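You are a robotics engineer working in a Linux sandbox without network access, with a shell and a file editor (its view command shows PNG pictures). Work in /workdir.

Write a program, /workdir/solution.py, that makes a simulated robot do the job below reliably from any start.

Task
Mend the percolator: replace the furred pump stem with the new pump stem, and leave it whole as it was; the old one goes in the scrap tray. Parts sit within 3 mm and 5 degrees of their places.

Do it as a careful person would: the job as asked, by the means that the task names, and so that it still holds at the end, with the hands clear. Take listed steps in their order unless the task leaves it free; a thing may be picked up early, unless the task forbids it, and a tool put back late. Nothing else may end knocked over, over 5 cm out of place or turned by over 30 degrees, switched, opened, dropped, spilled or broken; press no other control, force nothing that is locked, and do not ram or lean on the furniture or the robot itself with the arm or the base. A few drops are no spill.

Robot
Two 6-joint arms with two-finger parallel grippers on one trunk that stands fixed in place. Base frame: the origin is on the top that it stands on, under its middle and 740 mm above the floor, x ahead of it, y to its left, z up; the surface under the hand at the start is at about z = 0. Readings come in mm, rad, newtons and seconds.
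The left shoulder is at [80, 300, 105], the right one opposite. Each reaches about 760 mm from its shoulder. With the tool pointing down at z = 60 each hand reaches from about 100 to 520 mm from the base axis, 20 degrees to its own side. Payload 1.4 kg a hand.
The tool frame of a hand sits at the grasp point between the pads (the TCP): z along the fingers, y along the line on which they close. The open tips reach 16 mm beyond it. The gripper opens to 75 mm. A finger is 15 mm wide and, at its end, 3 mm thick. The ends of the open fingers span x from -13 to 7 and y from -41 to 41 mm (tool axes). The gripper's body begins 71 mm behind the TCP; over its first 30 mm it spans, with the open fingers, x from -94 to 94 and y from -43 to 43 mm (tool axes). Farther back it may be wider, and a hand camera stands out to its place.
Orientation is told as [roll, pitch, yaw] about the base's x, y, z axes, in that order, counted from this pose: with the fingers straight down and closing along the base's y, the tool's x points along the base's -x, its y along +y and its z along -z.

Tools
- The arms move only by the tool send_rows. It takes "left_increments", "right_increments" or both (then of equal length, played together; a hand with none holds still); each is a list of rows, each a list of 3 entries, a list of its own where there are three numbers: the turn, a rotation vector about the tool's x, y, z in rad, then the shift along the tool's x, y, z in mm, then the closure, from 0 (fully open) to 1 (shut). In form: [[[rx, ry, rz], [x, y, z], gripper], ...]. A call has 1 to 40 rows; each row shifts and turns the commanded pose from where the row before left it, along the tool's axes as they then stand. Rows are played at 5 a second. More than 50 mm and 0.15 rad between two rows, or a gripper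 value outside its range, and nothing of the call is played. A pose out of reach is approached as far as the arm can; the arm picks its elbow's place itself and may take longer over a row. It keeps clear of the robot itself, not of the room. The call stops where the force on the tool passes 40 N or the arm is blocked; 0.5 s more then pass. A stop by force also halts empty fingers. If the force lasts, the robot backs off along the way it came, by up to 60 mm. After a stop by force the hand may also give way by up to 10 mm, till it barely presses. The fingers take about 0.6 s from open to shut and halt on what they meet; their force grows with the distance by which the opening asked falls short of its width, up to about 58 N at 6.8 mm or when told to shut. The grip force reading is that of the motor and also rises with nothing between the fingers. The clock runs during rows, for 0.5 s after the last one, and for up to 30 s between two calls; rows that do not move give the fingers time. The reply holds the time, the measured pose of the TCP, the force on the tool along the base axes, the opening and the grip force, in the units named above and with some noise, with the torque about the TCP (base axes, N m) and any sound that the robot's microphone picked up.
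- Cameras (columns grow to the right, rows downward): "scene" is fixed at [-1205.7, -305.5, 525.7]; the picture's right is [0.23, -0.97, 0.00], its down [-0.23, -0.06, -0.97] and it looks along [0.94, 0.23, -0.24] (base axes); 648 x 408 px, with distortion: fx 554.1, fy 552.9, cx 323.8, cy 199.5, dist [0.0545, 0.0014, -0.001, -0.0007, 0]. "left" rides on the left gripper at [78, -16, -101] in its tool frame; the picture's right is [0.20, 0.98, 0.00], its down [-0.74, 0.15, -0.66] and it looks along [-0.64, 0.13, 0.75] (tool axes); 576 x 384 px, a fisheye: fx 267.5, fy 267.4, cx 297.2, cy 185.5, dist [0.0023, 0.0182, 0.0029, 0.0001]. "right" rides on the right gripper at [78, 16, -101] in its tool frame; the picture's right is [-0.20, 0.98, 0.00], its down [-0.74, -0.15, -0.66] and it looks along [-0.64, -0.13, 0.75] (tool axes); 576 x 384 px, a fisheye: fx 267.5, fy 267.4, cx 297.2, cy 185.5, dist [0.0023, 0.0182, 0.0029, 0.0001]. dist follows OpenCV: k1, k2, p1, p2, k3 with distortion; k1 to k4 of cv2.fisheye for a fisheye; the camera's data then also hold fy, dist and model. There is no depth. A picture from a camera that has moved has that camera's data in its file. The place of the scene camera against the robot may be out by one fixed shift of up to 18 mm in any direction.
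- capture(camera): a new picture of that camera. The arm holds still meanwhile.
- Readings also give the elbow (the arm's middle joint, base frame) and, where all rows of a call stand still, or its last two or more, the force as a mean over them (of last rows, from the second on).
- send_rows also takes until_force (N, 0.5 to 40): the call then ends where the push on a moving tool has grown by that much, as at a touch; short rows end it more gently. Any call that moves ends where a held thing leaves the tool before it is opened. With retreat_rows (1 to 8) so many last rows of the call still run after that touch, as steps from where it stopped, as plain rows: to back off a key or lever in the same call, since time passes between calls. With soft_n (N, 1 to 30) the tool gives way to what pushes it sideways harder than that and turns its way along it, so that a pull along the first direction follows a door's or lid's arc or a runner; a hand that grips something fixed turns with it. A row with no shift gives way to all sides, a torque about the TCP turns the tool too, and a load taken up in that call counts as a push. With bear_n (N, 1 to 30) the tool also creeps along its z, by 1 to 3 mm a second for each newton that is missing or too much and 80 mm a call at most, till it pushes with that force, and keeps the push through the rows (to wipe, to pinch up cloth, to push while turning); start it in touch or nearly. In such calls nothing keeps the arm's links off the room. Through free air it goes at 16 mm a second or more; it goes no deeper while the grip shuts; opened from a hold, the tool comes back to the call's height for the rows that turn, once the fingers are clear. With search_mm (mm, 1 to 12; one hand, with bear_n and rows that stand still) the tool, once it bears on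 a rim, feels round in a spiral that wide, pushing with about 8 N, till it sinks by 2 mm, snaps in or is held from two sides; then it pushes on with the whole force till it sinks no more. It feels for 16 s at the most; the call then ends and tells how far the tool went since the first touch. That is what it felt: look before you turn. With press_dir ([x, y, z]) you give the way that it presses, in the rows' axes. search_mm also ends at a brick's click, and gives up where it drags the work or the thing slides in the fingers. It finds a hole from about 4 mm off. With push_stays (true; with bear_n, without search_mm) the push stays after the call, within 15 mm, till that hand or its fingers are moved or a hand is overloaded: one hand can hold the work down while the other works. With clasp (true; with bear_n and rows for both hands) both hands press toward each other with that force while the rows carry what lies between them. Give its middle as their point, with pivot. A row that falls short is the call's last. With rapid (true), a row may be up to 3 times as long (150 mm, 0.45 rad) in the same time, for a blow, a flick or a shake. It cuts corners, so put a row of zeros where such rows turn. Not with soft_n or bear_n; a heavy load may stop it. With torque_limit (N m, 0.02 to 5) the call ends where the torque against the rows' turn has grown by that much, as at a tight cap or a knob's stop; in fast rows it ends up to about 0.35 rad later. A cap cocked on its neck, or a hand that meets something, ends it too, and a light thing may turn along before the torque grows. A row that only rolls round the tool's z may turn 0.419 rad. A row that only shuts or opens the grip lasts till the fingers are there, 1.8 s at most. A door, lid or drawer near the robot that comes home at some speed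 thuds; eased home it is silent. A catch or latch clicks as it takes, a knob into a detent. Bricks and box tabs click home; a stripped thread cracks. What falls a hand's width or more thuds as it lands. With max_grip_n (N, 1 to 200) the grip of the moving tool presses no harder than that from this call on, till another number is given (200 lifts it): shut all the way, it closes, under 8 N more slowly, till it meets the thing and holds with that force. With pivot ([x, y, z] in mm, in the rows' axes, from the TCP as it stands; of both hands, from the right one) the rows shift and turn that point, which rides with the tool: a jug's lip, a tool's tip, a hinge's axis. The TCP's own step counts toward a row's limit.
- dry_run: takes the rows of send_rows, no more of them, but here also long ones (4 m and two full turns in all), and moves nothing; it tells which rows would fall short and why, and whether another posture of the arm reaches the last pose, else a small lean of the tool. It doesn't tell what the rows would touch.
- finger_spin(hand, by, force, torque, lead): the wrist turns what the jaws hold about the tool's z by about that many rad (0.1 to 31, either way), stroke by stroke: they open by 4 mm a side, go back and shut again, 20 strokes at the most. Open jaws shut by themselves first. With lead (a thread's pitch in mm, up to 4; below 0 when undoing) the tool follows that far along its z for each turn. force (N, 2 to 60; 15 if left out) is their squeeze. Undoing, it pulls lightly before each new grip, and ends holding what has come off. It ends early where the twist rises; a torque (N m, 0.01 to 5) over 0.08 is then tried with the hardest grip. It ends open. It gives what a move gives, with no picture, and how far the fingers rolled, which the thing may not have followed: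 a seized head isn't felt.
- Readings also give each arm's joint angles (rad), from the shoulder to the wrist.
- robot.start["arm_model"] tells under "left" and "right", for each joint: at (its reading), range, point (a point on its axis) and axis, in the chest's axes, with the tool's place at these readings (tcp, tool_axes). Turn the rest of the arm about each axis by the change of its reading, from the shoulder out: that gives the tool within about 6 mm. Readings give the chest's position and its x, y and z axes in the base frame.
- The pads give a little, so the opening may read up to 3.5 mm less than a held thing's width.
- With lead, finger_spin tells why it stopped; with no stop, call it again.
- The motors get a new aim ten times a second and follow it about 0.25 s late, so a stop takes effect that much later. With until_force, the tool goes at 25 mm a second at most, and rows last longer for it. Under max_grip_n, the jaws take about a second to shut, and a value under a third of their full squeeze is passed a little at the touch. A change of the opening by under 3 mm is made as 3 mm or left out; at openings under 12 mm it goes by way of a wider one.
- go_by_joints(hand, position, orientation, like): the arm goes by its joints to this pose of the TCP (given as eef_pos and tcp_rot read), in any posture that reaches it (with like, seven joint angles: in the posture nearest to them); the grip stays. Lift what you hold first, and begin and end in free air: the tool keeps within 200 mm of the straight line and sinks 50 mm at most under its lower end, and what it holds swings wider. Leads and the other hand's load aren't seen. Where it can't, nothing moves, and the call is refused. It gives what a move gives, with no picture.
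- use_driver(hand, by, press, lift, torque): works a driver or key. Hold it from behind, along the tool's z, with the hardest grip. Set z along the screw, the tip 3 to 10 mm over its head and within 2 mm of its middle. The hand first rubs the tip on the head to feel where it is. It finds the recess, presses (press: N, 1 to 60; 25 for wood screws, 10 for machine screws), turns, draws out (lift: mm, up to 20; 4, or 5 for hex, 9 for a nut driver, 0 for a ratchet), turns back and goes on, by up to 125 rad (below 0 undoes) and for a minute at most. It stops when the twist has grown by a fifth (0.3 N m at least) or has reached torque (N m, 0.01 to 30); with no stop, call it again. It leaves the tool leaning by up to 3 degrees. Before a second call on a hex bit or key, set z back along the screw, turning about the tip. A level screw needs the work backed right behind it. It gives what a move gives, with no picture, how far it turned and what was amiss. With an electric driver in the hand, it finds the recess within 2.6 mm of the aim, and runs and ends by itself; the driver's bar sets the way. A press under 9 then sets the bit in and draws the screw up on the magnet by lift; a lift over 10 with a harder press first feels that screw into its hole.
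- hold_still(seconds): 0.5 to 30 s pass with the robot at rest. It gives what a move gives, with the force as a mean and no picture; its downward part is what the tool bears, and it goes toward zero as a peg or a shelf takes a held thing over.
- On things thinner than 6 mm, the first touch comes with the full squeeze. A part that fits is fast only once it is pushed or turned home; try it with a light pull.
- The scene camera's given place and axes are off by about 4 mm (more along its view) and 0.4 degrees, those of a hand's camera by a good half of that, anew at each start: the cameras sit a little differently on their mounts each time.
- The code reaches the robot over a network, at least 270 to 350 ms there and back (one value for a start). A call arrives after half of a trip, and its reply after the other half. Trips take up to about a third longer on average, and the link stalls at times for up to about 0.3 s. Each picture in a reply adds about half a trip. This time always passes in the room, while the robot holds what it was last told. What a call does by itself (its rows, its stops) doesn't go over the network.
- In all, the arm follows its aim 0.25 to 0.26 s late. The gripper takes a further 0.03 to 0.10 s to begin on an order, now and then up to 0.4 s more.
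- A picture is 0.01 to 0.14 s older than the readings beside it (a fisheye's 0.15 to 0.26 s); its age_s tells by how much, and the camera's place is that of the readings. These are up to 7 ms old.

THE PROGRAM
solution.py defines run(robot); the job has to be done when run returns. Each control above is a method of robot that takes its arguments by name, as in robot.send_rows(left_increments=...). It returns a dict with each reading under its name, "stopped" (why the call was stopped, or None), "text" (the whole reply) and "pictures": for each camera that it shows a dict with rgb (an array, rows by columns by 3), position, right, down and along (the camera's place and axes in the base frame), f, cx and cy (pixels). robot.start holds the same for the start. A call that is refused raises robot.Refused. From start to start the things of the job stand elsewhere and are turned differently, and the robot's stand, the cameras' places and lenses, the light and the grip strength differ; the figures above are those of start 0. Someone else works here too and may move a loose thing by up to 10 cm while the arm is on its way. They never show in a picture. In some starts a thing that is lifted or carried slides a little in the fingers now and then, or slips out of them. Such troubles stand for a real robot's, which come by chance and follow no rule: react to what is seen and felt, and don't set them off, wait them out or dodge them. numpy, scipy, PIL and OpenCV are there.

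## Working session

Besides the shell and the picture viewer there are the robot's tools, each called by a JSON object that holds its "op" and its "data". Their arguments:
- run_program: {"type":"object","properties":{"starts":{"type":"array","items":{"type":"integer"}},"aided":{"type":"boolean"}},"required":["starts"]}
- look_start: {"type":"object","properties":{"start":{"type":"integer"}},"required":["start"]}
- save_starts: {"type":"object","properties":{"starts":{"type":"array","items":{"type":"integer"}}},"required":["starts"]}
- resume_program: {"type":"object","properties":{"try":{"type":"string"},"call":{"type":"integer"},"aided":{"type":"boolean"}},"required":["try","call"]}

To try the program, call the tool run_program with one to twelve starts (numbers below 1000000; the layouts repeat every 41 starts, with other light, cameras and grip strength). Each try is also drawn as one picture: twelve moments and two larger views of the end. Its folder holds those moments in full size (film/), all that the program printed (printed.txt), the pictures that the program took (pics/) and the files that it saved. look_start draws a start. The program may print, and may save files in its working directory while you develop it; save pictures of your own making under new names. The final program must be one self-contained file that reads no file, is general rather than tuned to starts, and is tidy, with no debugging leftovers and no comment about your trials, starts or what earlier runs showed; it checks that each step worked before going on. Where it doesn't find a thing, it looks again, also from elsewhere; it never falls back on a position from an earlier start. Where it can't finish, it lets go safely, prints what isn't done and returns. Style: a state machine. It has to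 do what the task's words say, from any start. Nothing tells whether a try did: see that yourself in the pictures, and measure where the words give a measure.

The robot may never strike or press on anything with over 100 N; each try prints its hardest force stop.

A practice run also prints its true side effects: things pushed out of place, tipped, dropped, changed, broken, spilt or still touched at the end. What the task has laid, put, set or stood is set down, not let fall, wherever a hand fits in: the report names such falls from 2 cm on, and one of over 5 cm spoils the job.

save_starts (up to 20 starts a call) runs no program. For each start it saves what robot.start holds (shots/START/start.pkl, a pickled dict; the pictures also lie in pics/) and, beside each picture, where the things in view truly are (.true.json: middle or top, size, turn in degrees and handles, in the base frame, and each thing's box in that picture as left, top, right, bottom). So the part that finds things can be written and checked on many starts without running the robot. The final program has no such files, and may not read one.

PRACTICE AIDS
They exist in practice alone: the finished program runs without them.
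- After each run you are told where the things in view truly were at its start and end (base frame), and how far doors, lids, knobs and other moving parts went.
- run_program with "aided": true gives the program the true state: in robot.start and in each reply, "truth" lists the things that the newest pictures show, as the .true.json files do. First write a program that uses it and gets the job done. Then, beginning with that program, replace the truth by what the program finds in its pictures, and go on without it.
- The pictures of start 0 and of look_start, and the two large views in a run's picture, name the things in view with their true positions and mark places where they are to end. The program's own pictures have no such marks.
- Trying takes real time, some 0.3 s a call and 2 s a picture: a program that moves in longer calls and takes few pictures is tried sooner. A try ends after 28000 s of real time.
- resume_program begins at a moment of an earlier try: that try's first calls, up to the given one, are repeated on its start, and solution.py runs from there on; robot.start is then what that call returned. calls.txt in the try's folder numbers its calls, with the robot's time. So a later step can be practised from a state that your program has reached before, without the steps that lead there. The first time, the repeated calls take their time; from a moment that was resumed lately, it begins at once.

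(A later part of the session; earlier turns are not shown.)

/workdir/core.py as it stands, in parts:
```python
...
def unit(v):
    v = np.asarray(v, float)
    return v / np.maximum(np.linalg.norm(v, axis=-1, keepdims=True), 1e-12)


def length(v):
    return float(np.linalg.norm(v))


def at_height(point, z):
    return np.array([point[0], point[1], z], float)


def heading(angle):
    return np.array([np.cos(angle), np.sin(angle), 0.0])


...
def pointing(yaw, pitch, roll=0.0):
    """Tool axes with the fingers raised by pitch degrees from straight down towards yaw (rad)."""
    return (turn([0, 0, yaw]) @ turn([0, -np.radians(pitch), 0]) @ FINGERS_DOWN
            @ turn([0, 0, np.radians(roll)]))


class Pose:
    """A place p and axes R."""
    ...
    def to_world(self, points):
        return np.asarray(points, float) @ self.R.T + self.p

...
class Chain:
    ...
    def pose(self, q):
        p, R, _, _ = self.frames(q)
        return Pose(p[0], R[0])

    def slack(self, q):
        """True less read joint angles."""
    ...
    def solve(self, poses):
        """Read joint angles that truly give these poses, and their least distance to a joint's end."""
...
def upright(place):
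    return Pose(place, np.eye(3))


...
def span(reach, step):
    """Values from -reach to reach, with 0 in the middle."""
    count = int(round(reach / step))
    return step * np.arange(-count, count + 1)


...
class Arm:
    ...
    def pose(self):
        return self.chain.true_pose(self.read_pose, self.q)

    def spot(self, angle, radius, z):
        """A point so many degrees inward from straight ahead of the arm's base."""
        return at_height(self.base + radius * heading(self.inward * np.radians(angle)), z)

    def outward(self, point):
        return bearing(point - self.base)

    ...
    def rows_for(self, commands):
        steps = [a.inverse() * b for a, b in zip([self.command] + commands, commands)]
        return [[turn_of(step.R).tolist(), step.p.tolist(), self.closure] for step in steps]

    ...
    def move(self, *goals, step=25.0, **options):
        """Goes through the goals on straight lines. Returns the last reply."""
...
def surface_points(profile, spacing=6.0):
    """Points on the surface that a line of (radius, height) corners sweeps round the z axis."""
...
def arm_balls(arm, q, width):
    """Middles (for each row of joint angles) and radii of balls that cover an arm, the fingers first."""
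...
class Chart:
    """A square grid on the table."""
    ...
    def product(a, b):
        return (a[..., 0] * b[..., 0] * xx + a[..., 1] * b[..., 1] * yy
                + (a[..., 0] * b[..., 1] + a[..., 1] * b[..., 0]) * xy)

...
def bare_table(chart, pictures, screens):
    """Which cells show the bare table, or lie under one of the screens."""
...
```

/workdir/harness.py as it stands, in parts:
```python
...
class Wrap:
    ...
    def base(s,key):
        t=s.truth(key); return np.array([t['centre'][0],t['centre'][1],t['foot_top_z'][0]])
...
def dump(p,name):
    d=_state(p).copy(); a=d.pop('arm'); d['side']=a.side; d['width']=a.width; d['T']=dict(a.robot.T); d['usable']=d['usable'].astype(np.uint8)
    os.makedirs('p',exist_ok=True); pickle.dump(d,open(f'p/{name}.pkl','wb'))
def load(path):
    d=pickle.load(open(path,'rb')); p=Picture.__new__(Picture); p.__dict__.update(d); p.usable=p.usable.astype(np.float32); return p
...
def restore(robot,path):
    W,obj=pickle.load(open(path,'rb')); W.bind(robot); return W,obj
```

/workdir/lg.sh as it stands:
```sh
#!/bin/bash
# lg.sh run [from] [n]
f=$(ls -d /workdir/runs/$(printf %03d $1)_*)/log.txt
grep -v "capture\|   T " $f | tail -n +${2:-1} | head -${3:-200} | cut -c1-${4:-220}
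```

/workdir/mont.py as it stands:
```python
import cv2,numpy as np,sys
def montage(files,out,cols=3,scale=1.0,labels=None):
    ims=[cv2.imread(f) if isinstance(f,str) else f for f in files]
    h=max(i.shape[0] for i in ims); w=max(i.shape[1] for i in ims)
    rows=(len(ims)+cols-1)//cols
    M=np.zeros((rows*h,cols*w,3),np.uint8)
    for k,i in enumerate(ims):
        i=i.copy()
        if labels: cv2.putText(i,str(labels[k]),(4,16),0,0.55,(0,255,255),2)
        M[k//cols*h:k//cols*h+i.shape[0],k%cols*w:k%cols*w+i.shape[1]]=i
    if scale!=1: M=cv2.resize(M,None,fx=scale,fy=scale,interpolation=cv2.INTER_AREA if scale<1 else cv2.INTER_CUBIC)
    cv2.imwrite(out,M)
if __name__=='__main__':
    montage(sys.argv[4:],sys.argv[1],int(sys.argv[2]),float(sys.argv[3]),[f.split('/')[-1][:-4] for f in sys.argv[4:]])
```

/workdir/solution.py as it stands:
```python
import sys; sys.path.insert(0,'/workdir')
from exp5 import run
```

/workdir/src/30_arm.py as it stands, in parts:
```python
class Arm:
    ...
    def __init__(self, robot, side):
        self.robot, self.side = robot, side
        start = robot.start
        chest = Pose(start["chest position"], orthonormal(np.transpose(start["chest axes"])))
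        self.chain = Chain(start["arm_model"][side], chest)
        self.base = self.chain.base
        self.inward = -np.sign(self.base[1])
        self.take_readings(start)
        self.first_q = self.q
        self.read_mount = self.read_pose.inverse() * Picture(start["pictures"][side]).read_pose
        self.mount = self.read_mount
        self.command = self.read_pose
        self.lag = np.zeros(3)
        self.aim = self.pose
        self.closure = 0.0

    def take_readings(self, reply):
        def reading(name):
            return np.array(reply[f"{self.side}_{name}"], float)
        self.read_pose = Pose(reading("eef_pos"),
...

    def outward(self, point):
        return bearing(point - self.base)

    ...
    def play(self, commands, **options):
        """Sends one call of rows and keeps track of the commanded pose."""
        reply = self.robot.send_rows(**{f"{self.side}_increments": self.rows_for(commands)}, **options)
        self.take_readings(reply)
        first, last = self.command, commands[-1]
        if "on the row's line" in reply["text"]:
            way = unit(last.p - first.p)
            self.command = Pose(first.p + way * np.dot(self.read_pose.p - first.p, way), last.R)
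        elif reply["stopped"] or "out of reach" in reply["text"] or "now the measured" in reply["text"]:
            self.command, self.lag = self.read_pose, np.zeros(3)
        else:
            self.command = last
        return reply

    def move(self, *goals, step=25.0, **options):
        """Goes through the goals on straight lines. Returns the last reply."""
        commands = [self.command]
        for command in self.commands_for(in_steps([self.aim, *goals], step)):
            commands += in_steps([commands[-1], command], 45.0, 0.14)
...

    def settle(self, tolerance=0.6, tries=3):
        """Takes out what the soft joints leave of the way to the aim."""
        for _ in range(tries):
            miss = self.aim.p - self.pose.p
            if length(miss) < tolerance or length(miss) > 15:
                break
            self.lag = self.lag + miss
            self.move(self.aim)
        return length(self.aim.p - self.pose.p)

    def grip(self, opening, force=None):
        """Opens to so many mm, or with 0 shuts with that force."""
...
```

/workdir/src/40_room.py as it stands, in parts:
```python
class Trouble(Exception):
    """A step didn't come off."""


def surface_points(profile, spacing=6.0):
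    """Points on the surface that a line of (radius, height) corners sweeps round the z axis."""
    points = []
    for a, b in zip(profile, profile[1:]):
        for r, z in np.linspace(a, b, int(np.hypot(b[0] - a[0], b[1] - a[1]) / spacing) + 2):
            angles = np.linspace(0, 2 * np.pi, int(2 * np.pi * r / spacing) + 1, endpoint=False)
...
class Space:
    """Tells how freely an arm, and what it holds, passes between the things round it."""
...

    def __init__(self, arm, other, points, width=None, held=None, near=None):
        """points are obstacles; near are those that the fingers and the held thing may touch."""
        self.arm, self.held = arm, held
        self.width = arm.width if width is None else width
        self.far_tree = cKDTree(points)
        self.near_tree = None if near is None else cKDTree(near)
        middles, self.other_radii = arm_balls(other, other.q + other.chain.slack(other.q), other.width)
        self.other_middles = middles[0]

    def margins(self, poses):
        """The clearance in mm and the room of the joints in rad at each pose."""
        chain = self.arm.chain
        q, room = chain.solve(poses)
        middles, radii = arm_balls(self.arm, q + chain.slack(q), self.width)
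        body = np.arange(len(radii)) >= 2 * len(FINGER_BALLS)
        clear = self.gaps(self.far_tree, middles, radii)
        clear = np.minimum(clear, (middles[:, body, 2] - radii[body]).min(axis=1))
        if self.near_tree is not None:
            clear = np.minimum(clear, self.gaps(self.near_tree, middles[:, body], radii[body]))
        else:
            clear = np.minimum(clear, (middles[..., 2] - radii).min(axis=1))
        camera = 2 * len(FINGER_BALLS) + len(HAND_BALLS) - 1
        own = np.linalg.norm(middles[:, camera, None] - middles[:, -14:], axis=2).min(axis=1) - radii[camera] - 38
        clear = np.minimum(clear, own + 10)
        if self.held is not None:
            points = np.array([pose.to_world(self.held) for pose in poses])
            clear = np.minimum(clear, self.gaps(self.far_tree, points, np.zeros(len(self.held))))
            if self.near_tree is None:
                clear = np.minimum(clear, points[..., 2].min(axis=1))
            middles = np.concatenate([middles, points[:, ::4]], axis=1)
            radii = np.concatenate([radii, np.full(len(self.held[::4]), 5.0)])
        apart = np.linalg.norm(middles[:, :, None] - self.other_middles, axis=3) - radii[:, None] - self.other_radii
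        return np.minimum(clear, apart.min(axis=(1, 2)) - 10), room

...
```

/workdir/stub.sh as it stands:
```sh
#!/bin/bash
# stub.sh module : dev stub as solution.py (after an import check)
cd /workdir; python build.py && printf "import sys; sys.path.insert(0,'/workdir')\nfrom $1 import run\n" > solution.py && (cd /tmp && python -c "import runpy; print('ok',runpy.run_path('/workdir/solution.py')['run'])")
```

View /workdir/v/m.png

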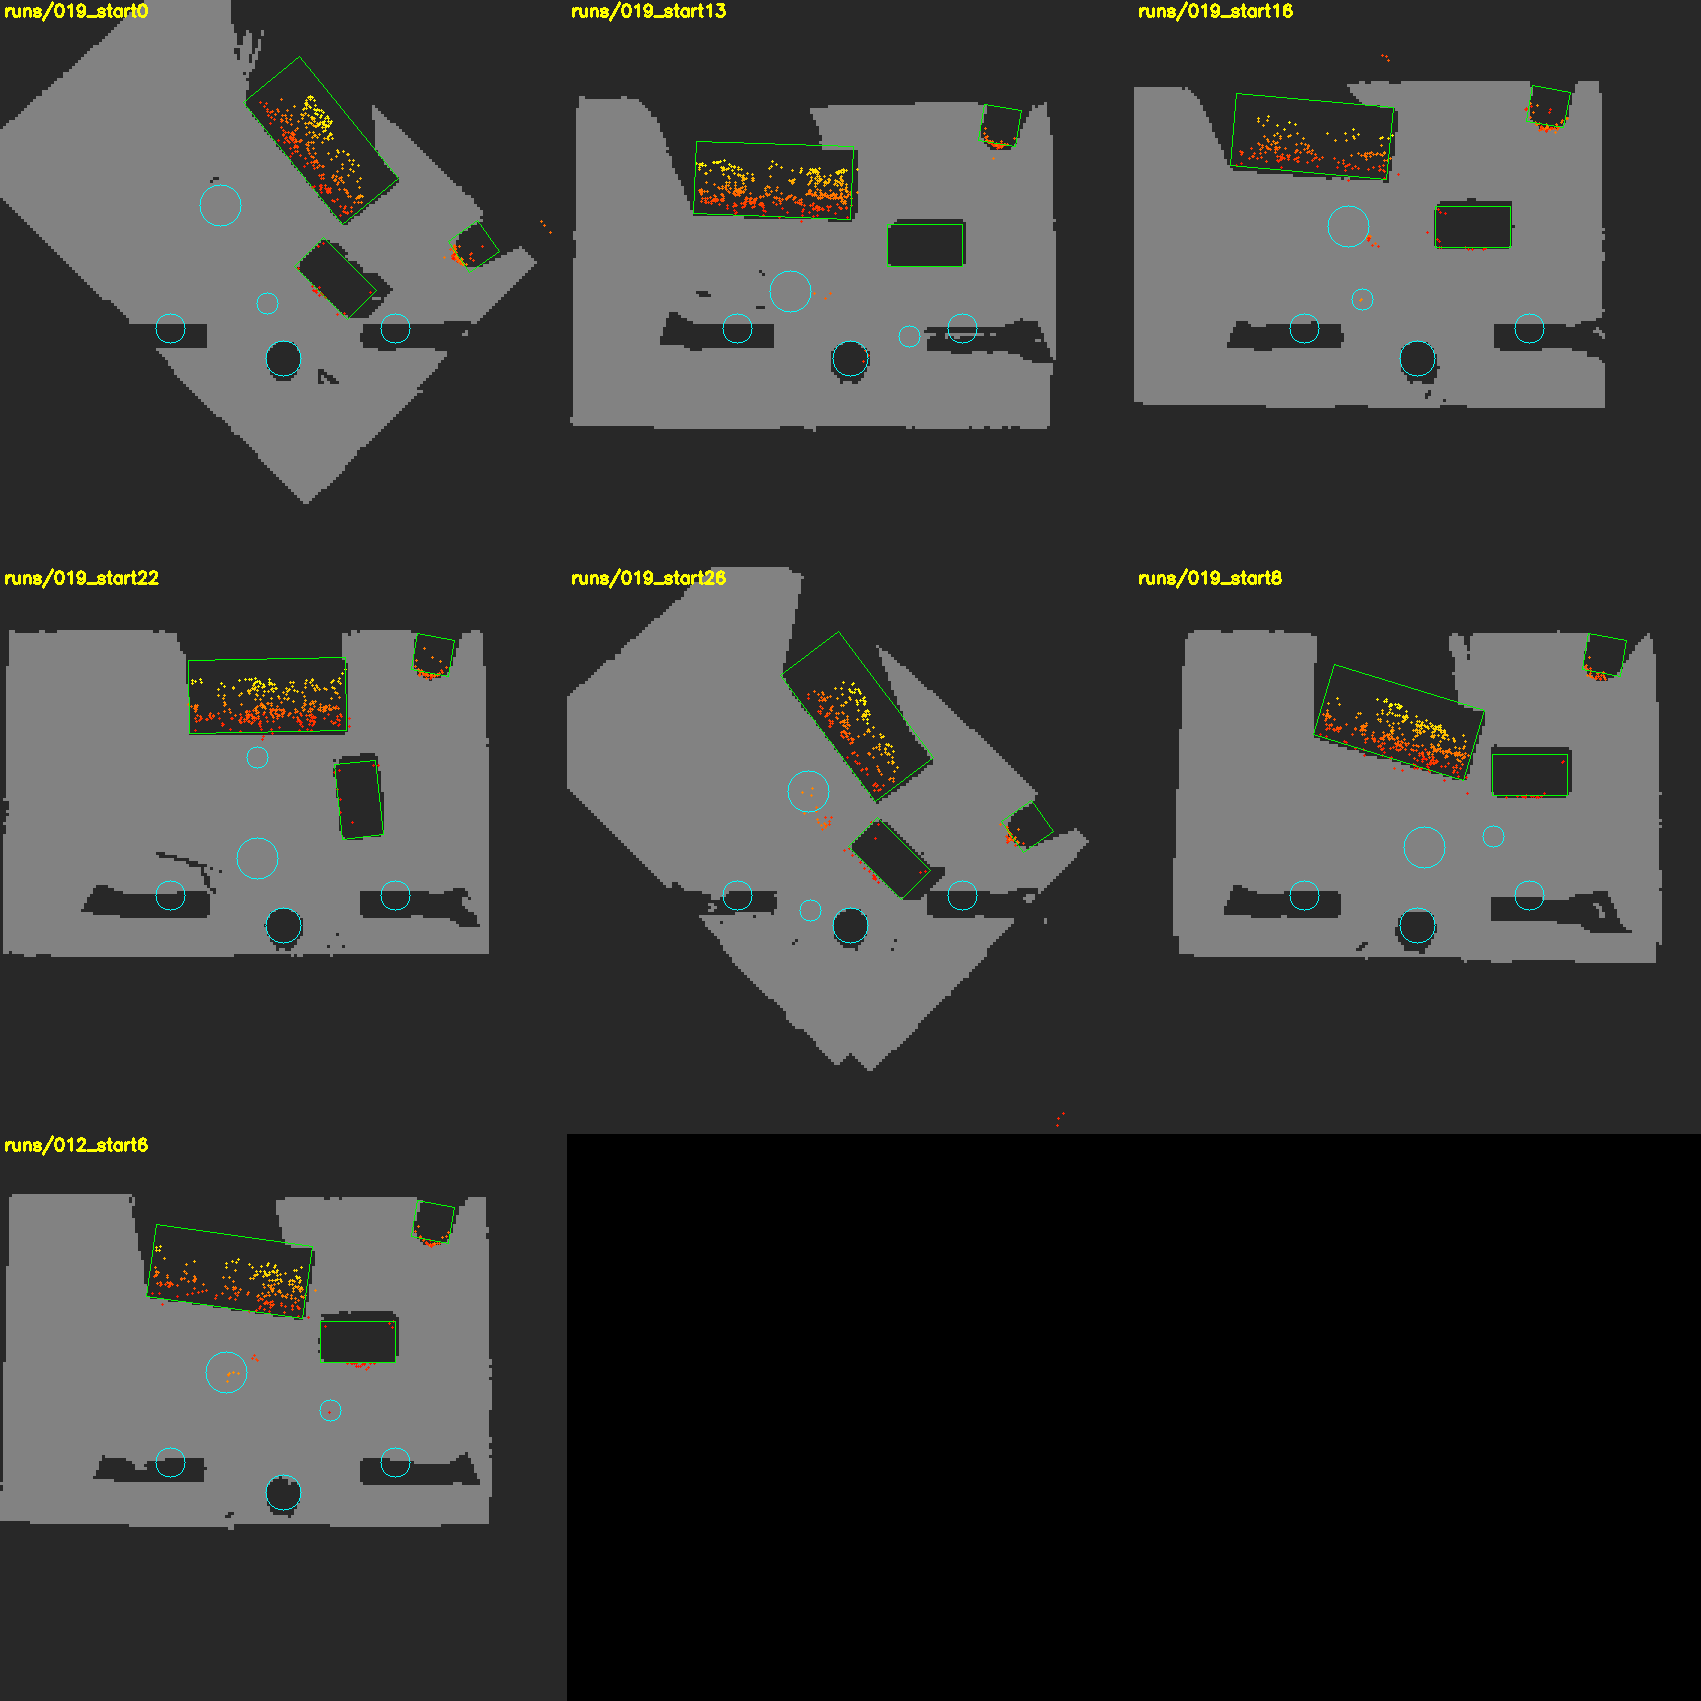

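```bash
cd /workdir
cat > exp6.py <<'E'
from harness import *
def run(robot):
    W,(L,R)=restore(robot,'/workdir/runs/019_start8/ck_cal.pkl')
    D=[]
    def probe(a,poses,tag):
        rows=a.rows_for(poses)
        try: t=robot.dry_run(**{a.side+'_increments':rows})['text']
        except robot.Refused as e: t='REFUSED '+str(e)
        D.append((tag,a.side,[(p.p,p.R) for p in poses],t,L.q,R.q))
    def P(a,g,r,z,pitch,sw=0,roll=0): p=a.spot(g,r,z); return Pose(p,pointing(a.outward(p)+np.radians(sw),pitch,roll))
    for pitch in (-20,0,15,30,45,60):
        for z in (15,65,130,200):
            r0=250+max(pitch,0)*3
            probe(L,[P(L,-20,r,z,pitch) for r in np.arange(r0,r0-6*39,-6) if r>60],('in',pitch,z))
    for pitch,r in ((20,200),(20,300),(35,400),(50,480)):
        for z in (30,130,220):
            probe(L,[P(L,0,r,z,pitch)]+[P(L,g,r,z,pitch) for g in np.arange(50,110,1.6)],('pole',pitch,r,z))
    for k,(g,r,z,pitch) in enumerate([(60,260,85,45),(45,330,85,50),(40,230,200,25)]):
        R.move(P(R,0,260,230,25),P(R,g,r,230,pitch),P(R,g,r,max(z,215),pitch),step=35)
        for pl,zl in ((25,150),(35,230),(45,100)):
            for gl in (45,65):
                probe(L,[P(L,0,250,zl,pl)]+[P(L,gl,r_,zl,pl) for r_ in np.arange(250,520,7)],('arm',k,pl,zl,gl))
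    pickle.dump(D,open('probe.pkl','wb'))
E
./stub.sh exp6
```

```text
ok <function run at 0x7f93ab1985e0>
```

{"op": "resume_program", "data": {"try": "runs/019_start8", "call": 44, "aided": true}}

```text
start 8: the program ran to its end; ended at 114 s after 57 calls; force stops 0; side effects: none; picture: runs/020_start8/film.png
truly, at the start (base frame, mm): percolator pot middle [209.0, -25.0, 63.0], turned -102.0 degrees; new pump stem middle [238.0, -204.0, 69.0], turned 86.0 degrees; percolator lid middle [211.0, -19.0, 143.0], turned -102.0 degrees; perc scrap top [400.0, -300.0, 4.0], turned -90.0 degrees; scrap tray middle [400.0, -300.0, 14.0], turned -90.0 degrees; percolator leaflet middle [540.0, 48.0, 133.0], turned -107.0 degrees; coffee can middle [720.0, -500.0, 70.0], turned -100.0 degrees
truly, at the end (base frame, mm): percolator pot middle [209.0, -25.0, 63.0], turned -102.0 degrees; new pump stem middle [238.0, -204.0, 69.0], turned 86.0 degrees; spreader plate middle [211.0, -19.0, 122.0], turned -102.0 degrees; percolator lid middle [211.0, -19.0, 143.0], turned -102.0 degrees; furred pump stem middle [211.0, -19.0, 73.0], turned -102.0 degrees; perc scrap top [400.0, -300.0, 4.0], turned -90.0 degrees; scrap tray middle [400.0, -300.0, 14.0], turned -90.0 degrees; percolator leaflet middle [540.0, 48.0, 133.0], turned -107.0 degrees
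```

```bash
cd /workdir && cat > t_probe.py <<'E'
from harness import *
import re,sys
class Rb:
    start=pickle.load(open('shots/8/start.pkl','rb')); Refused=None
import os; os.chdir('/tmp'); W,(L,R)=pickle.load(open('/workdir/runs/019_start8/ck_cal.pkl','rb'))
D=pickle.load(open('/workdir/runs/020_start8/probe.pkl','rb'))
for a in (L,R): a.chain.offsets*=0; a.chain.shift*=0; a.chain.SAG=np.zeros(6)
if len(sys.argv)>1:
    for d in D[::9]: print(d[0],d[3][:400])
    sys.exit()
E
python t_probe.py 1
```

```text
('in', -20, 15) left hand would fall short: row 23, 24, 25, 26, 27, 28, 29, 30, 31, 32 (row 23: the arm would meet the robot's body; short by 7.0 mm and 0.0 rad; no clear posture reaches the last pose from here; it does with the tool turned by [0.192, 0.471, -0.122] rad about the base axes)
('in', 15, 65) left hand would fall short: row 21, 22, 23, 24, 25, 26, 27, 28, 29, 30, 31, 32, 33, 34, 35, 36, 37, 38, 39 (row 21: the arm would meet the robot's body; short by 3.0 mm and 0.0 rad; no clear posture reaches the last pose from here; it does with the tool turned by [0.209, 0.471, 0.087] rad about the base axes)
('in', 45, 130) left hand would fall short: row 32, 33, 34, 35, 36, 37, 38, 39 (row 32: the arm would meet the robot's body; short by 4.0 mm and 0.0 rad; no clear posture reaches the last pose from here; it does with the tool turned by [-0.087, 0.244, 0.0] rad about the base axes)
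('pole', 20, 300, 30) left hand would fall short: row 22, 23, 24, 25, 26, 27, 28, 29, 30, 31, 32, 33, 34, 35, 36, 37, 38, 39 (row 22: the arm would meet the robot's body; short by 3.0 mm and 0.017 rad; no clear posture reaches the last pose from here)
('arm', 0, 25, 150, 45) every row is in reach
('arm', 1, 35, 230, 65) left hand would fall short: row 22, 23, 24, 25, 26, 27, 28, 29, 30, 31, 32, 33, 34, 35, 36, 37, 38, 39, 40 (row 22: the arm would meet the other arm; short by 5.0 mm and 0.0 rad; no clear posture reaches the last pose from here)
```

```bash
cd /workdir && cat >> t_probe.py <<'E'
pole=surface_points([(50,0),(50,45),(38,50),(38,100),(22,110),(22,600)],5)
for tag,side,poses,t,ql,qr in D:
    m=re.search(r'\(row (\d+): ([^;]*);',t)
    if not m: continue
    k=int(m.group(1))-1; pose=Pose(*poses[k]); q,room=L.chain.solve([pose])
    mid,rad=arm_balls(L,q,75); mid=mid[0]
    out=f"{tag} row {k} r {length(pose.p[:2]-L.base[:2]):.0f} az {np.degrees(L.outward(pose.p)):.0f} {m.group(2)[-22:]} room {room[0]:.2f}"
    if tag[0]=='in':
        n=2*len(FINGER_BALLS)+len(HAND_BALLS); cam=mid[n-1]
        out+=f" cam r {np.dot(cam-L.base,heading(L.outward(pose.p))):.0f} z {cam[2]:.0f} own {np.linalg.norm(mid[-14:]-cam,axis=1).min():.0f} q {q[0].round(2).tolist()}"
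    elif tag[0]=='pole':
        g=cKDTree(pole).query(mid)[0]-rad; out+=f" gap {g.min():.0f} ball {g.argmin()} at {mid[g.argmin()]}"
    else:
        m2,r2=arm_balls(R,qr[None],75); g=np.linalg.norm(mid[:,None]-m2[0],axis=2)-rad[:,None]-r2; out+=f" gap {g.min():.0f} {np.unravel_index(g.argmin(),g.shape)}".replace('np.int64','')
    print(out)
E
python t_probe.py
```

```text
('in', -20, 15) row 22 r 118 az 20  meet the robot's body room 0.46 cam r 75 z 148 own 53 q [-0.35, 0.05, 2.36, 1.08, 1.57, 0.0]
('in', -20, 65) row 26 r 94 az 20  meet the robot's body room 0.22 cam r 51 z 198 own 44 q [-0.35, -0.14, 2.32, 1.31, 1.57, 0.0]
('in', -20, 130) row 0 r 250 az 20 (1 is at the shoulder) room -0.11 cam r 207 z 263 own 83 q [-0.35, 0.39, 1.45, 1.65, 1.57, 0.0]
('in', -20, 200) row 0 r 250 az 20 (1 is at the shoulder) room -1.00 cam r 233 z 301 own 69 q [-0.35, 0.45, 1.06, 1.74, 1.57, 0.0]
('in', 0, 15) row 15 r 160 az 20  meet the robot's body room 0.63 cam r 74 z 125 own 58 q [-0.35, -0.16, 2.43, 0.88, 1.57, 0.0]
('in', 0, 65) row 19 r 136 az 20  meet the robot's body room 0.40 cam r 50 z 175 own 53 q [-0.35, -0.34, 2.34, 1.14, 1.57, 0.0]
('in', 0, 130) row 31 r 64 az 20 (1 is at the shoulder) room -0.01 cam r -22 z 240 own 47 q [-0.35, -0.64, 2.24, 1.55, 1.57, 0.0]
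('in', 0, 200) row 0 r 250 az 20 (1 is at the shoulder) room -0.09 cam r 164 z 310 own 87 q [-0.35, 0.12, 1.39, 1.63, 1.57, 0.0]
('in', 15, 15) row 18 r 187 az 20  meet the robot's body room 0.52 cam r 75 z 99 own 56 q [-0.35, -0.33, 2.53, 0.68, 1.57, 0.0]
('in', 15, 65) row 20 r 175 az 20  meet the robot's body room 0.60 cam r 63 z 149 own 62 q [-0.35, -0.45, 2.4, 0.93, 1.57, 0.0]
('in', 15, 130) row 35 r 85 az 20  meet the robot's body room 0.12 cam r -27 z 214 own 52 q [-0.35, -0.81, 2.27, 1.42, 1.57, 0.0]
('in', 15, 200) row 29 r 121 az 20 (1 is at the shoulder) room -0.01 cam r 9 z 284 own 90 q [-0.35, -0.57, 1.9, 1.55, 1.57, 0.0]
('in', 30, 15) row 24 r 196 az 20  meet the robot's body room 0.34 cam r 67 z 67 own 60 q [-0.35, -0.58, 2.72, 0.48, 1.57, 0.0]
('in', 30, 65) row 22 r 208 az 20  meet the robot's body room 0.54 cam r 79 z 117 own 60 q [-0.35, -0.58, 2.51, 0.68, 1.57, 0.0]
('in', 30, 130) row 32 r 148 az 20  meet the robot's body room 0.42 cam r 19 z 182 own 57 q [-0.35, -0.83, 2.33, 1.12, 1.57, 0.0]
('in', 45, 15) row 33 r 187 az 20  meet the robot's body room 0.12 cam r 48 z 32 own 78 q [-0.35, -1.0, 2.94, 0.42, 1.57, 0.0]
('in', 45, 65) row 29 r 211 az 20  meet the robot's body room 0.34 cam r 72 z 82 own 57 q [-0.35, -0.86, 2.71, 0.5, 1.57, 0.0]
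('in', 45, 130) row 31 r 199 az 20  meet the robot's body room 0.59 cam r 60 z 147 own 58 q [-0.35, -0.89, 2.46, 0.78, 1.57, 0.0]
('in', 60, 15) row 31 r 244 az 20 (1 is at the shoulder) room -0.03 cam r 106 z -4 own 139 q [-0.35, -0.76, 3.08, -0.22, 1.57, 0.0]
('in', 60, 130) row 36 r 214 az 20  meet the robot's body room 0.40 cam r 76 z 111 own 56 q [-0.35, -1.1, 2.66, 0.54, 1.57, 0.0]
('pole', 20, 200, 30) row 0 r 200 az 0  meet the robot's body room 0.54 gap 229 ball 28 at [ 79.9 299.9 104.9]
('pole', 20, 300, 30) row 21 r 300 az -82  meet the robot's body room 0.87 gap -3 ball 2 at [59.9 -5.5 46.8]
('pole', 20, 300, 130) row 27 r 300 az -92  meet the robot's body room 0.55 gap -18 ball 18 at [ 23.7   6.5 221.6]
('pole', 20, 300, 220) row 31 r 300 az -98  meet the robot's body room 0.18 gap -35 ball 27 at [ 15.  -18.5 404.8]
('pole', 35, 400, 30) row 27 r 400 az -92  meet the robot's body room 0.81 gap -17 ball 20 at [ 22.5 -35.6  92.9]
('pole', 35, 400, 130) row 34 r 400 az -103  meet the robot's body room 0.66 gap -28 ball 22 at [-13.7 -24.2 226.7]
('pole', 35, 400, 220) row 38 r 400 az -109  meet the robot's body room 0.46 gap -18 ball 41 at [-38.2  18.3 442.1]
('pole', 50, 480, 30) row 22 r 480 az -84  meet the robot's body room 0.79 gap 27 ball 26 at [ 97.9 -38.4  34.8]
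('pole', 50, 480, 130) row 34 r 480 az -103  meet the robot's body room 0.66 gap -36 ball 41 at [-12.  -16.2 318.1]
('pole', 50, 480, 220) row 23 r 480 az -85 uld meet the other arm room 0.48 gap 25 ball 40 at [ 83.5  18.1 400.6]
('arm', 0, 25, 150, 65) row 14 r 341 az -65 uld meet the other arm room 0.57 gap -5 ((6), (9))
('arm', 0, 35, 230, 45) row 39 r 516 az -45 (1 is at the shoulder) room -1.00 gap 107 ((20), (8))
('arm', 0, 35, 230, 65) row 36 r 495 az -65 uld meet the other arm room 0.06 gap -34 ((22), (8))
('arm', 0, 45, 100, 65) row 1 r 250 az -65  meet the robot's body room 0.54 gap 79 ((8), (9))
('arm', 1, 25, 150, 65) row 16 r 355 az -65 uld meet the other arm room 0.57 gap -14 ((17), (11))
('arm', 1, 35, 230, 45) row 39 r 516 az -45 (1 is at the shoulder) room -1.00 gap 31 ((5), (4))
('arm', 1, 35, 230, 65) row 21 r 390 az -65 uld meet the other arm room 0.45 gap -15 ((10), (11))
('arm', 1, 45, 100, 65) row 1 r 250 az -65  meet the robot's body room 0.54 gap 111 ((17), (11))
('arm', 2, 25, 150, 65) row 18 r 369 az -65 uld meet the other arm room 0.56 gap 4 ((8), (12))
('arm', 2, 35, 230, 45) row 39 r 516 az -45 (1 is at the shoulder) room -1.00 gap 84 ((6), (8))
('arm', 2, 35, 230, 65) row 25 r 418 az -65 uld meet the other arm room 0.38 gap -8 ((4), (15))
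('arm', 2, 45, 100, 65) row 1 r 250 az -65  meet the robot's body room 0.54 gap 159 ((8), (11))
```

```bash
cd /workdir; ./lg.sh 17 12 22 330; grep -h "until" runs/014_start6/log.txt runs/015_start6/log.txt | cut -c1-330; grep -h -B1 -A3 "pop" runs/014_start6/log.txt | cut -c1-250 | head
```

```text
147 send l 4 {'max_grip_n': 30} t 222.3 [436.4, 336.9, 45.4] F [0.0, -0.5, 1.5] w 12.3 28.1
148 send l 3  t 223.8 [434.2, 338.6, 104.1] F [-0.4, -0.2, -0.6] w 12.3 27.3
inhand [12.3  0.4 38.4] moved [ 0.3  0.3 -0.7] lean [ 0.8  0.  57.3] q 0.82
150 send l 16  t 228.6 [354.2, 211.5, 205.8] F [-0.3, 0.7, -1.5] w 12.3 28.5
151 send l 6  t 230.7 [288.5, 90.3, 206.7] F [0.0, 0.2, -1.5] w 12.3 28.3
153 send l 6  t 233.3 [354.4, 209.8, 206.4] F [-0.8, 0.0, -0.6] w 12.3 27.7
pot [ 0.3 -1.9 -2.6] 0.88 stem [-2.  -0.5  4. ] 0.76
pot [ 3.   2.4 -4.3] 0.74 stem [-0.9 -2.   4. ] 0.78
pot [-1.   0.3 -1.4] 0.48 stem [-2.6 -0.5  4. ] 0.67
CHECKPOINT thread call 154
155 send l 3  t 235.6 [320.3, 149.1, 200.8] F [0.4, -0.2, 0.1] w 12.3 27.7
156 send l 3  t 237.1 [319.5, 149.4, 191.4] F [1.3, -1.2, -0.5] w 12.3 27.8
157 send l 1  t 238.1 [319.9, 149.4, 191.1] F [-0.3, -1.3, -0.5] w 12.3 28.1
158 send l 1  t 239.2 [320.2, 148.8, 191.5] F [-0.9, 0.3, -0.4] w 12.3 28.2
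   miss [ 0.8 -0.3  0.1] [ 0.4 -0.3  0.5] [0.1 0.3 0.1] [0.1 0.3 0.1] lag [1.7 0.4 0.3] ang 0.31
159 send l 12 {'until_force': 3} t 242.4 [320.9, 148.4, 174.7] F [0.1, -0.8, 0.6] w 12.3 27.7
TRIAL (0, 0) before -0.0 -0.5 after 0.5 -0.4 z -11.9 in [ 0.1 -0.8  0.6] [324.0, 152.0, 73.0] 0
161 send l 7  t 245.3 [321.0, 149.3, 200.3] F [0.1, -0.4, -1.3] w 12.3 28.1
inhand [12.3  0.2 38.4] moved [ 0.1 -0.2 -0. ] lean [ 0.2  0.2 57.3] q 0.86
163 send l 1  t 247.0 [322.0, 150.6, 200.3] F [-0.4, 0.3, -0.8] w 12.3 28.0
164 send l 3  t 248.5 [321.1, 150.3, 190.5] F [-1.1, 0.9, 0.0] w 12.3 27.6
165 send l 1  t 249.5 [321.1, 150.6, 192.0] F [-0.1, 0.4, -0.3] w 12.3 27.3
77 send l 7 {'until_force': 4} t 126.7 [229.9, 489.5, 45.7] F [0.4, -0.4, -1.1] w 28.8 26.3 stopped in row 4 (left hand): the force on the tool changed by as much as was asked; the commanded pose now lies on the row's line, as far along as the tool got
104 send l 7 {'until_force': 4} t 164.8 [303.1, 371.5, 27.6] F [-0.2, 0.4, 0.2] w 19.8 16.5 stopped in row 7 (left hand): the force on the tool changed by as much as was asked; the commanded pose now lies on the row's line, as far along as the tool got
130 send l 7 {'until_force': 4} t 201.6 [430.5, 335.1, 47.7] F [0.9, 0.3, 0.6] w 12.6 21.2 stopped in row 7 (left hand): the force on the tool changed by as much as was asked; the commanded pose now lies on the row's line, as far along as the tool got
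155 send l 7 {'until_force': 4} t 243.6 [155.5, 37.2, 141.9] F [-0.2, 0.6, 0.1] w 6.0 29.0 stopped in row 6 (left hand): the force on the tool changed by as much as was asked; the commanded pose now lies on the row's line, as far along as the tool got
   T percopot [331.0, 153.0] [0.0, 125.0] t0 | newstem [216.0, -125.0] [0.0, 137.0] t0 | percolid [328.0, 158.0] [119.0, 166.0] t0 | scraptray [400.0, -200.0] [0.0, 28.0] t0 | spreaplat [328.0, 158.0] [115.0, 130.0] t0 | furrestem [328.0, 158.0] [4.0
64 send l 4 {'max_grip_n': 30} t 103.0 [323.1, 149.6, 165.3] F [-0.5, 3.9, 7.3] w 28.8 26.4 heard: pop
65 capture left
   T percopot [331.0, 152.0] [0.0, 126.0] t0 | newstem [216.0, -125.0] [0.0, 137.0] t0 | percolid [328.0, 156.0] [118.0, 171.0] t2 | scraptray [400.0, -200.0] [0.0, 28.0] t0 | spreaplat [328.0, 157.0] [115.0, 130.0] t0 | furrestem [328.0, 157.0] [4.0
66 send l 8  t 105.9 [318.0, 145.4, 176.3] F [-1.8, 1.0, -1.2] w 28.8 27.1
```

```bash
cd /workdir && df -h /workdir | tail -1; du -sh runs; ls runs/019_start8 runs/019_start8/pics | head -20; head -3 runs/019_start8/calls.txt
python - <<'E'
p='/workdir/src/30_arm.py'
s=open(p).read()
s=s.replace('''            miss = self.aim.p - self.pose.p
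            if length(miss) < tolerance or length(miss) > 15:
                break
            self.lag = self.lag + miss
''','''            miss = self.aim.p - self.pose.p
            if not tolerance < length(miss) < 12:
                break
            self.lag = self.lag + share * miss
''').replace('''    def settle(self, tolerance=0.6, tries=3):
        """Takes out what the soft joints leave of the way to the aim."""
        for _ in range(tries):
''','''    def settle(self, tolerance=0.6):
        """Takes out what the soft joints leave of the way to the aim; for use in free air."""
        for share in (0.9, 0.6, 0.6, 0.6):
''').replace('''        return length(self.aim.p - self.pose.p)

    def grip''','''
    def feel(self, goal, force, step, slack=0.0):
        """Goes to the goal until something bears against the hand. Returns how far it stays from there.

        The joints' friction can feel like a touch, so a stop farther off than slack has to come twice.
        """
        short = np.inf
        while self.move(goal, step=step, until_force=force)["stopped"]:
            before, short = short, length(goal.p - self.pose.p)
            if short < slack or before - short < 1.5:
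                return short
        return 0.0

    def grip''')
s=s.replace('''        self.closure = 0.0

''','''        self.closure = 0.0
        self.heard = ""
        self.rest = self.posed(-60, 220, 220, 22)

''',1)
s=s.replace('''    def outward(self, point):''','''    def posed(self, angle, radius, z, pitch, swing=0, roll=0):
        """The pose at that spot; swing and roll are degrees inward."""
        point = self.spot(angle, radius, z)
        return Pose(point, pointing(self.outward(point) + self.inward * np.radians(swing), pitch, self.inward * roll))

    def outward(self, point):''')
s=s.replace('''        self.first_q = self.q
''','')
s=s.replace('''            self.command = last
        return reply
''','''            self.command = last
        self.heard += "".join(line for line in reply["text"].splitlines() if line.startswith("heard"))
        if "left the tool" in reply["text"]:
            self.aim = self.pose
            raise Slipped(f"something slipped from the {self.side} hand")
        return reply
''')
s='''class Trouble(Exception):
    """A step didn't come off."""


class Slipped(Trouble):
    """The held part is gone."""


'''+s
open(p,'w').write(s)

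p='/workdir/src/40_room.py'
s=open(p).read()
s=s.replace('''class Trouble(Exception):
    """A step didn't come off."""


''','')
s=s.replace('''    def __init__(self, arm, other, points, width=None, held=None, near=None):
        """points are obstacles; near are those that the fingers and the held thing may touch."""
        self.arm, self.held = arm, held
        self.width = arm.width if width is None else width
        self.far_tree = cKDTree(points)
        self.near_tree = None if near is None else cKDTree(near)
        middles, self.other_radii = arm_balls(other, other.q + other.chain.slack(other.q), other.width)
        self.other_middles = middles[0]
''','''    def __init__(self, arm, width, other, other_pose, points, near=(), held=None):
        """points are obstacles; near are those that the fingers and the held thing may touch."""
        self.arm, self.width, self.held = arm, width, held
        self.far_tree = cKDTree(points)
        self.near_tree = cKDTree(near) if len(near) else None
        q = other.chain.solve([other_pose])[0]
        middles, self.other_radii = arm_balls(other, q + other.chain.slack(q), other.width)
        self.other_middles = middles[0]
''')
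s=s.replace("np.minimum(clear, own + 10)","np.minimum(clear, own + 6)").replace("apart.min(axis=(1, 2)) - 10","apart.min(axis=(1, 2)) - 8")
s+='''

def box_points(pose, size, spacing=10.0):
    """Points on the top of a box that stands at pose."""
    x, y = np.meshgrid(span(size[0] / 2, spacing), span(size[1] / 2, spacing))
    return pose.to_world(np.stack([x.ravel(), y.ravel(), np.full(x.size, size[2])], axis=1))
'''
open(p,'w').write(s)
E
cat > src/50_bench.py <<'E'
class Part:
    """A thing of the job, how the fingers take it, and where it was last seen.

    width: the fingers' opening on it; floor: how high over its base their tips come;
    pad: how far beyond the TCP its axis crosses the fingers; seat: how high over its host's base it belongs.
    """

    def __init__(self, name, shape, width=0.0, floor=0.0, pad=0.0, force=0.0, pitch=30.0, seat=0.0):
        self.name, self.shape, self.seat = name, shape, seat
        self.width, self.floor, self.pad, self.force, self.pitch = width, floor, pad, force, pitch
        self.opening = width + 24
        self.surface = surface_points(shape.outline)
        self.host = None
        self.place = None

    @property
    def pose(self):
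        return self.place if self.host is None else self.host.pose * upright(self.seat * UP)

    @property
    def hosts(self):
        return [] if self.host is None else [self.host, *self.host.hosts]

    @property
    def root(self):
        return [self, *self.hosts][-1]

    def grasp(self, base, yaw, pitch):
        """The tool's pose on this part where it stands at base."""
        axes = pointing(yaw, pitch)
        lowest = min((axes @ corner)[2] for corner in ([6, 0, 16], [-4, 0, 16]))
        return Pose(base - at_height(axes @ [-1, 0, self.pad], lowest - self.floor), axes)


class Bench:
    """What is known of the things on the table, and the room between them."""

    def __init__(self, arms):
        self.arms = arms
        self.pot = Part("pot", POT)
        self.lid = Part("lid", LID, width=28.8, floor=24, pad=7, force=40, pitch=25, seat=119)
        self.spreader = Part("spreader plate", SPREADER, width=19.8, floor=6, pad=12, force=25, seat=111)
        self.basket = Part("basket", BASKET, width=12.6, floor=22, pad=8, force=30, seat=71)
        self.spring = Part("spring", SPRING, width=13.0, floor=2.5, pad=11, force=15, pitch=35, seat=55)
        self.old, self.new = (Part(name, STEM, width=6.0, floor=106, pad=4, force=35, seat=4)
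                              for name in ("furred stem", "new stem"))
        self.parts = [self.pot, self.lid, self.spreader, self.basket, self.spring, self.old, self.new]
        self.lid.host = self.old.host = self.pot
        self.spreader.host = self.basket.host = self.spring.host = self.old
        self.handle_bearing = 0.0
        self.tray = None
        self.fixtures = np.concatenate([surface_points(POLE, 10.0)] + [
            box_points(upright(arm.base - [20, 0, 0]), BASE_PLATE) for arm in arms])
        self.chart = Chart([200, 0], 750, 8.0)
        self.free_radius = None

    def other(self, arm):
        return self.arms[self.arms[0] is arm]

    def with_riders(self, part):
        return [other for other in self.parts if other is part or part in other.hosts]

    def known(self, without=()):
        return [part for part in self.parts if part not in without and part.root.place is not None]

    def screens(self, without=()):
        return [(part.shape, part.pose) for part in self.known(without)]

    def top(self, part, without=()):
        """The height of a part with all that sits on it."""
        return max(rider.pose.p[2] + rider.shape.height for rider in self.with_riders(part) if rider not in without)

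    def bar_points(self, line):
        """Points round the pot's handle or spout."""
        middles = self.pot.pose.p + line[:, :1] * heading(self.handle_bearing) + line[:, 1:] * UP
        return (middles[:, None] + 7.5 * np.vstack([np.eye(3), -np.eye(3)])).reshape(-1, 3)

    def points(self, parts, handle=True):
        clouds = [np.zeros((0, 3))] + [part.pose.to_world(part.surface) for part in parts]
        if self.pot in parts:
            clouds += [self.bar_points(SPOUT)] + [self.bar_points(HANDLE)] * handle
        return np.concatenate(clouds)

    def obstacles(self, without=(), handle=True, tray=True):
        clouds = [self.fixtures, self.points(self.known(without), handle)]
        return np.concatenate(clouds + ([box_points(self.tray, TRAY_SIZE)] if tray and self.tray else []))

    def space(self, arm, width=75.0, near=(), gone=(), held=None, other_pose=None):
        """The room for an arm, whose fingers may touch the parts near; the parts gone are out of the way."""
        other = self.other(arm)
        near = [part for part in near if part not in gone]
        return Space(arm, width, other, other_pose or other.aim, self.obstacles([*near, *gone]), self.points(near), held)

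    def add_clutter(self, points):
        """Takes in feature points as obstacles, save those on the things that are known."""
        known = cKDTree(self.obstacles())
        points = points[(points[:, 2] > 12) & (points[:, 2] < 300)]
        self.fixtures = np.concatenate([self.fixtures, points[known.query(points)[0] > 25]])

    def map_table(self, pictures):
        bare = bare_table(self.chart, pictures, self.screens())
        bare |= ~ndimage.binary_opening(~bare, np.ones((3, 3)))
        self.free_radius = ndimage.distance_transform_edt(bare) * self.chart.cell

    def free_spots(self, part, arm):
        """Places on the table in easy reach of the arm, where the part is in the way of nothing."""
        spots = np.array([arm.spot(angle, radius, 0) for angle in range(-60, 91, 8) for radius in (275, 310, 345, 380)])
        cells = np.round((spots - self.chart.points[0, 0]) / self.chart.cell).astype(int)
        room = self.free_radius[cells[:, 0], cells[:, 1]] - 10
        lanes = [other.pose.p + back * unit(arm.base - other.pose.p)
                 for other in self.known([part]) if other.host is None for back in range(0, 171, 10)]
        room = np.minimum(room, cKDTree(np.array(lanes)[:, :2]).query(spots[:, :2])[0] - 35)
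        room = np.minimum(room, cKDTree(self.obstacles(self.with_riders(part))[:, :2]).query(spots[:, :2])[0] - 15)
        return spots[room > part.shape.radius + 20]

    def view_poses(self, arm, point, near_pitch=25.0):
        """Poses above all things from which the arm's camera shows the point, the best first."""
        poses, costs = [], []
        for pitch, z, swing in itertools.product((10, 20, 30, 40, 50, 60), (185, 215, 245), (0, -30, 30, -60, 60)):
            yaw = arm.outward(point) + np.radians(swing)
            axes = pointing(yaw, pitch)
            eye = axes @ arm.mount.p * [1, 1, 0]
            rise = z + (axes @ arm.mount.p)[2] - point[2]
            if z > point[2] + 75:
                away = rise * np.tan(np.radians(pitch + 18))
                poses.append(Pose(at_height(point - away * heading(yaw) - eye, z), axes))
                costs.append(0.04 * np.hypot(away, rise) + 0.1 * abs(swing) + 0.1 * abs(pitch - near_pitch))
        ease = self.space(arm, other_pose=self.other(arm).rest).ease([[pose] for pose in poses])
        return [poses[i] for i in np.argsort(costs - ease) if ease[i] > 8]
E
cat >> src/00_head.py <<'E'

SURVEY_VIEWS = [  # degrees inward, radius, height, pitch, swing, roll
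    (0, 270, 230, 25, 0, 0), (-40, 220, 210, 15, 0, 0), (-10, 200, 205, 15, 0, -25), (20, 260, 260, 35, -25, 20),
    (30, 200, 205, 15, 0, 0), (45, 270, 235, 25, 25, -25), (55, 200, 280, 40, 0, 0), (60, 190, 205, 15, 0, 25),
    (85, 180, 205, 15, 0, 0), (35, 280, 225, 22, 0, 0)]
E
python - <<'E'
p='/workdir/src/00_head.py'
s=open(p).read()
s=s.replace('''
UP = ''','''# The pole between the arms, as (radius, height) corners, and the plate under each arm.
POLE = [(50, 0), (50, 45), (38, 50), (38, 100), (22, 110), (22, 600)]
BASE_PLATE = (70.0, 200.0, 15.0)

UP = ''')
open(p,'w').write(s)
E
```

```text
/dev/vda        252G  2.2G   80G   3% /
626M	runs
runs/019_start8:
calls.txt
ck_cal.pkl
film
film.png
log.txt
p
pics
printed.txt
solution.py

runs/019_start8/pics:
000_left.json
000_left.png
000_right.json
000_right.png
000_scene.json
000_scene.png
003_right.json
003_right.png
1 2.1 s send_rows
2 3.2 s send_rows
3 3.6 s capture
```

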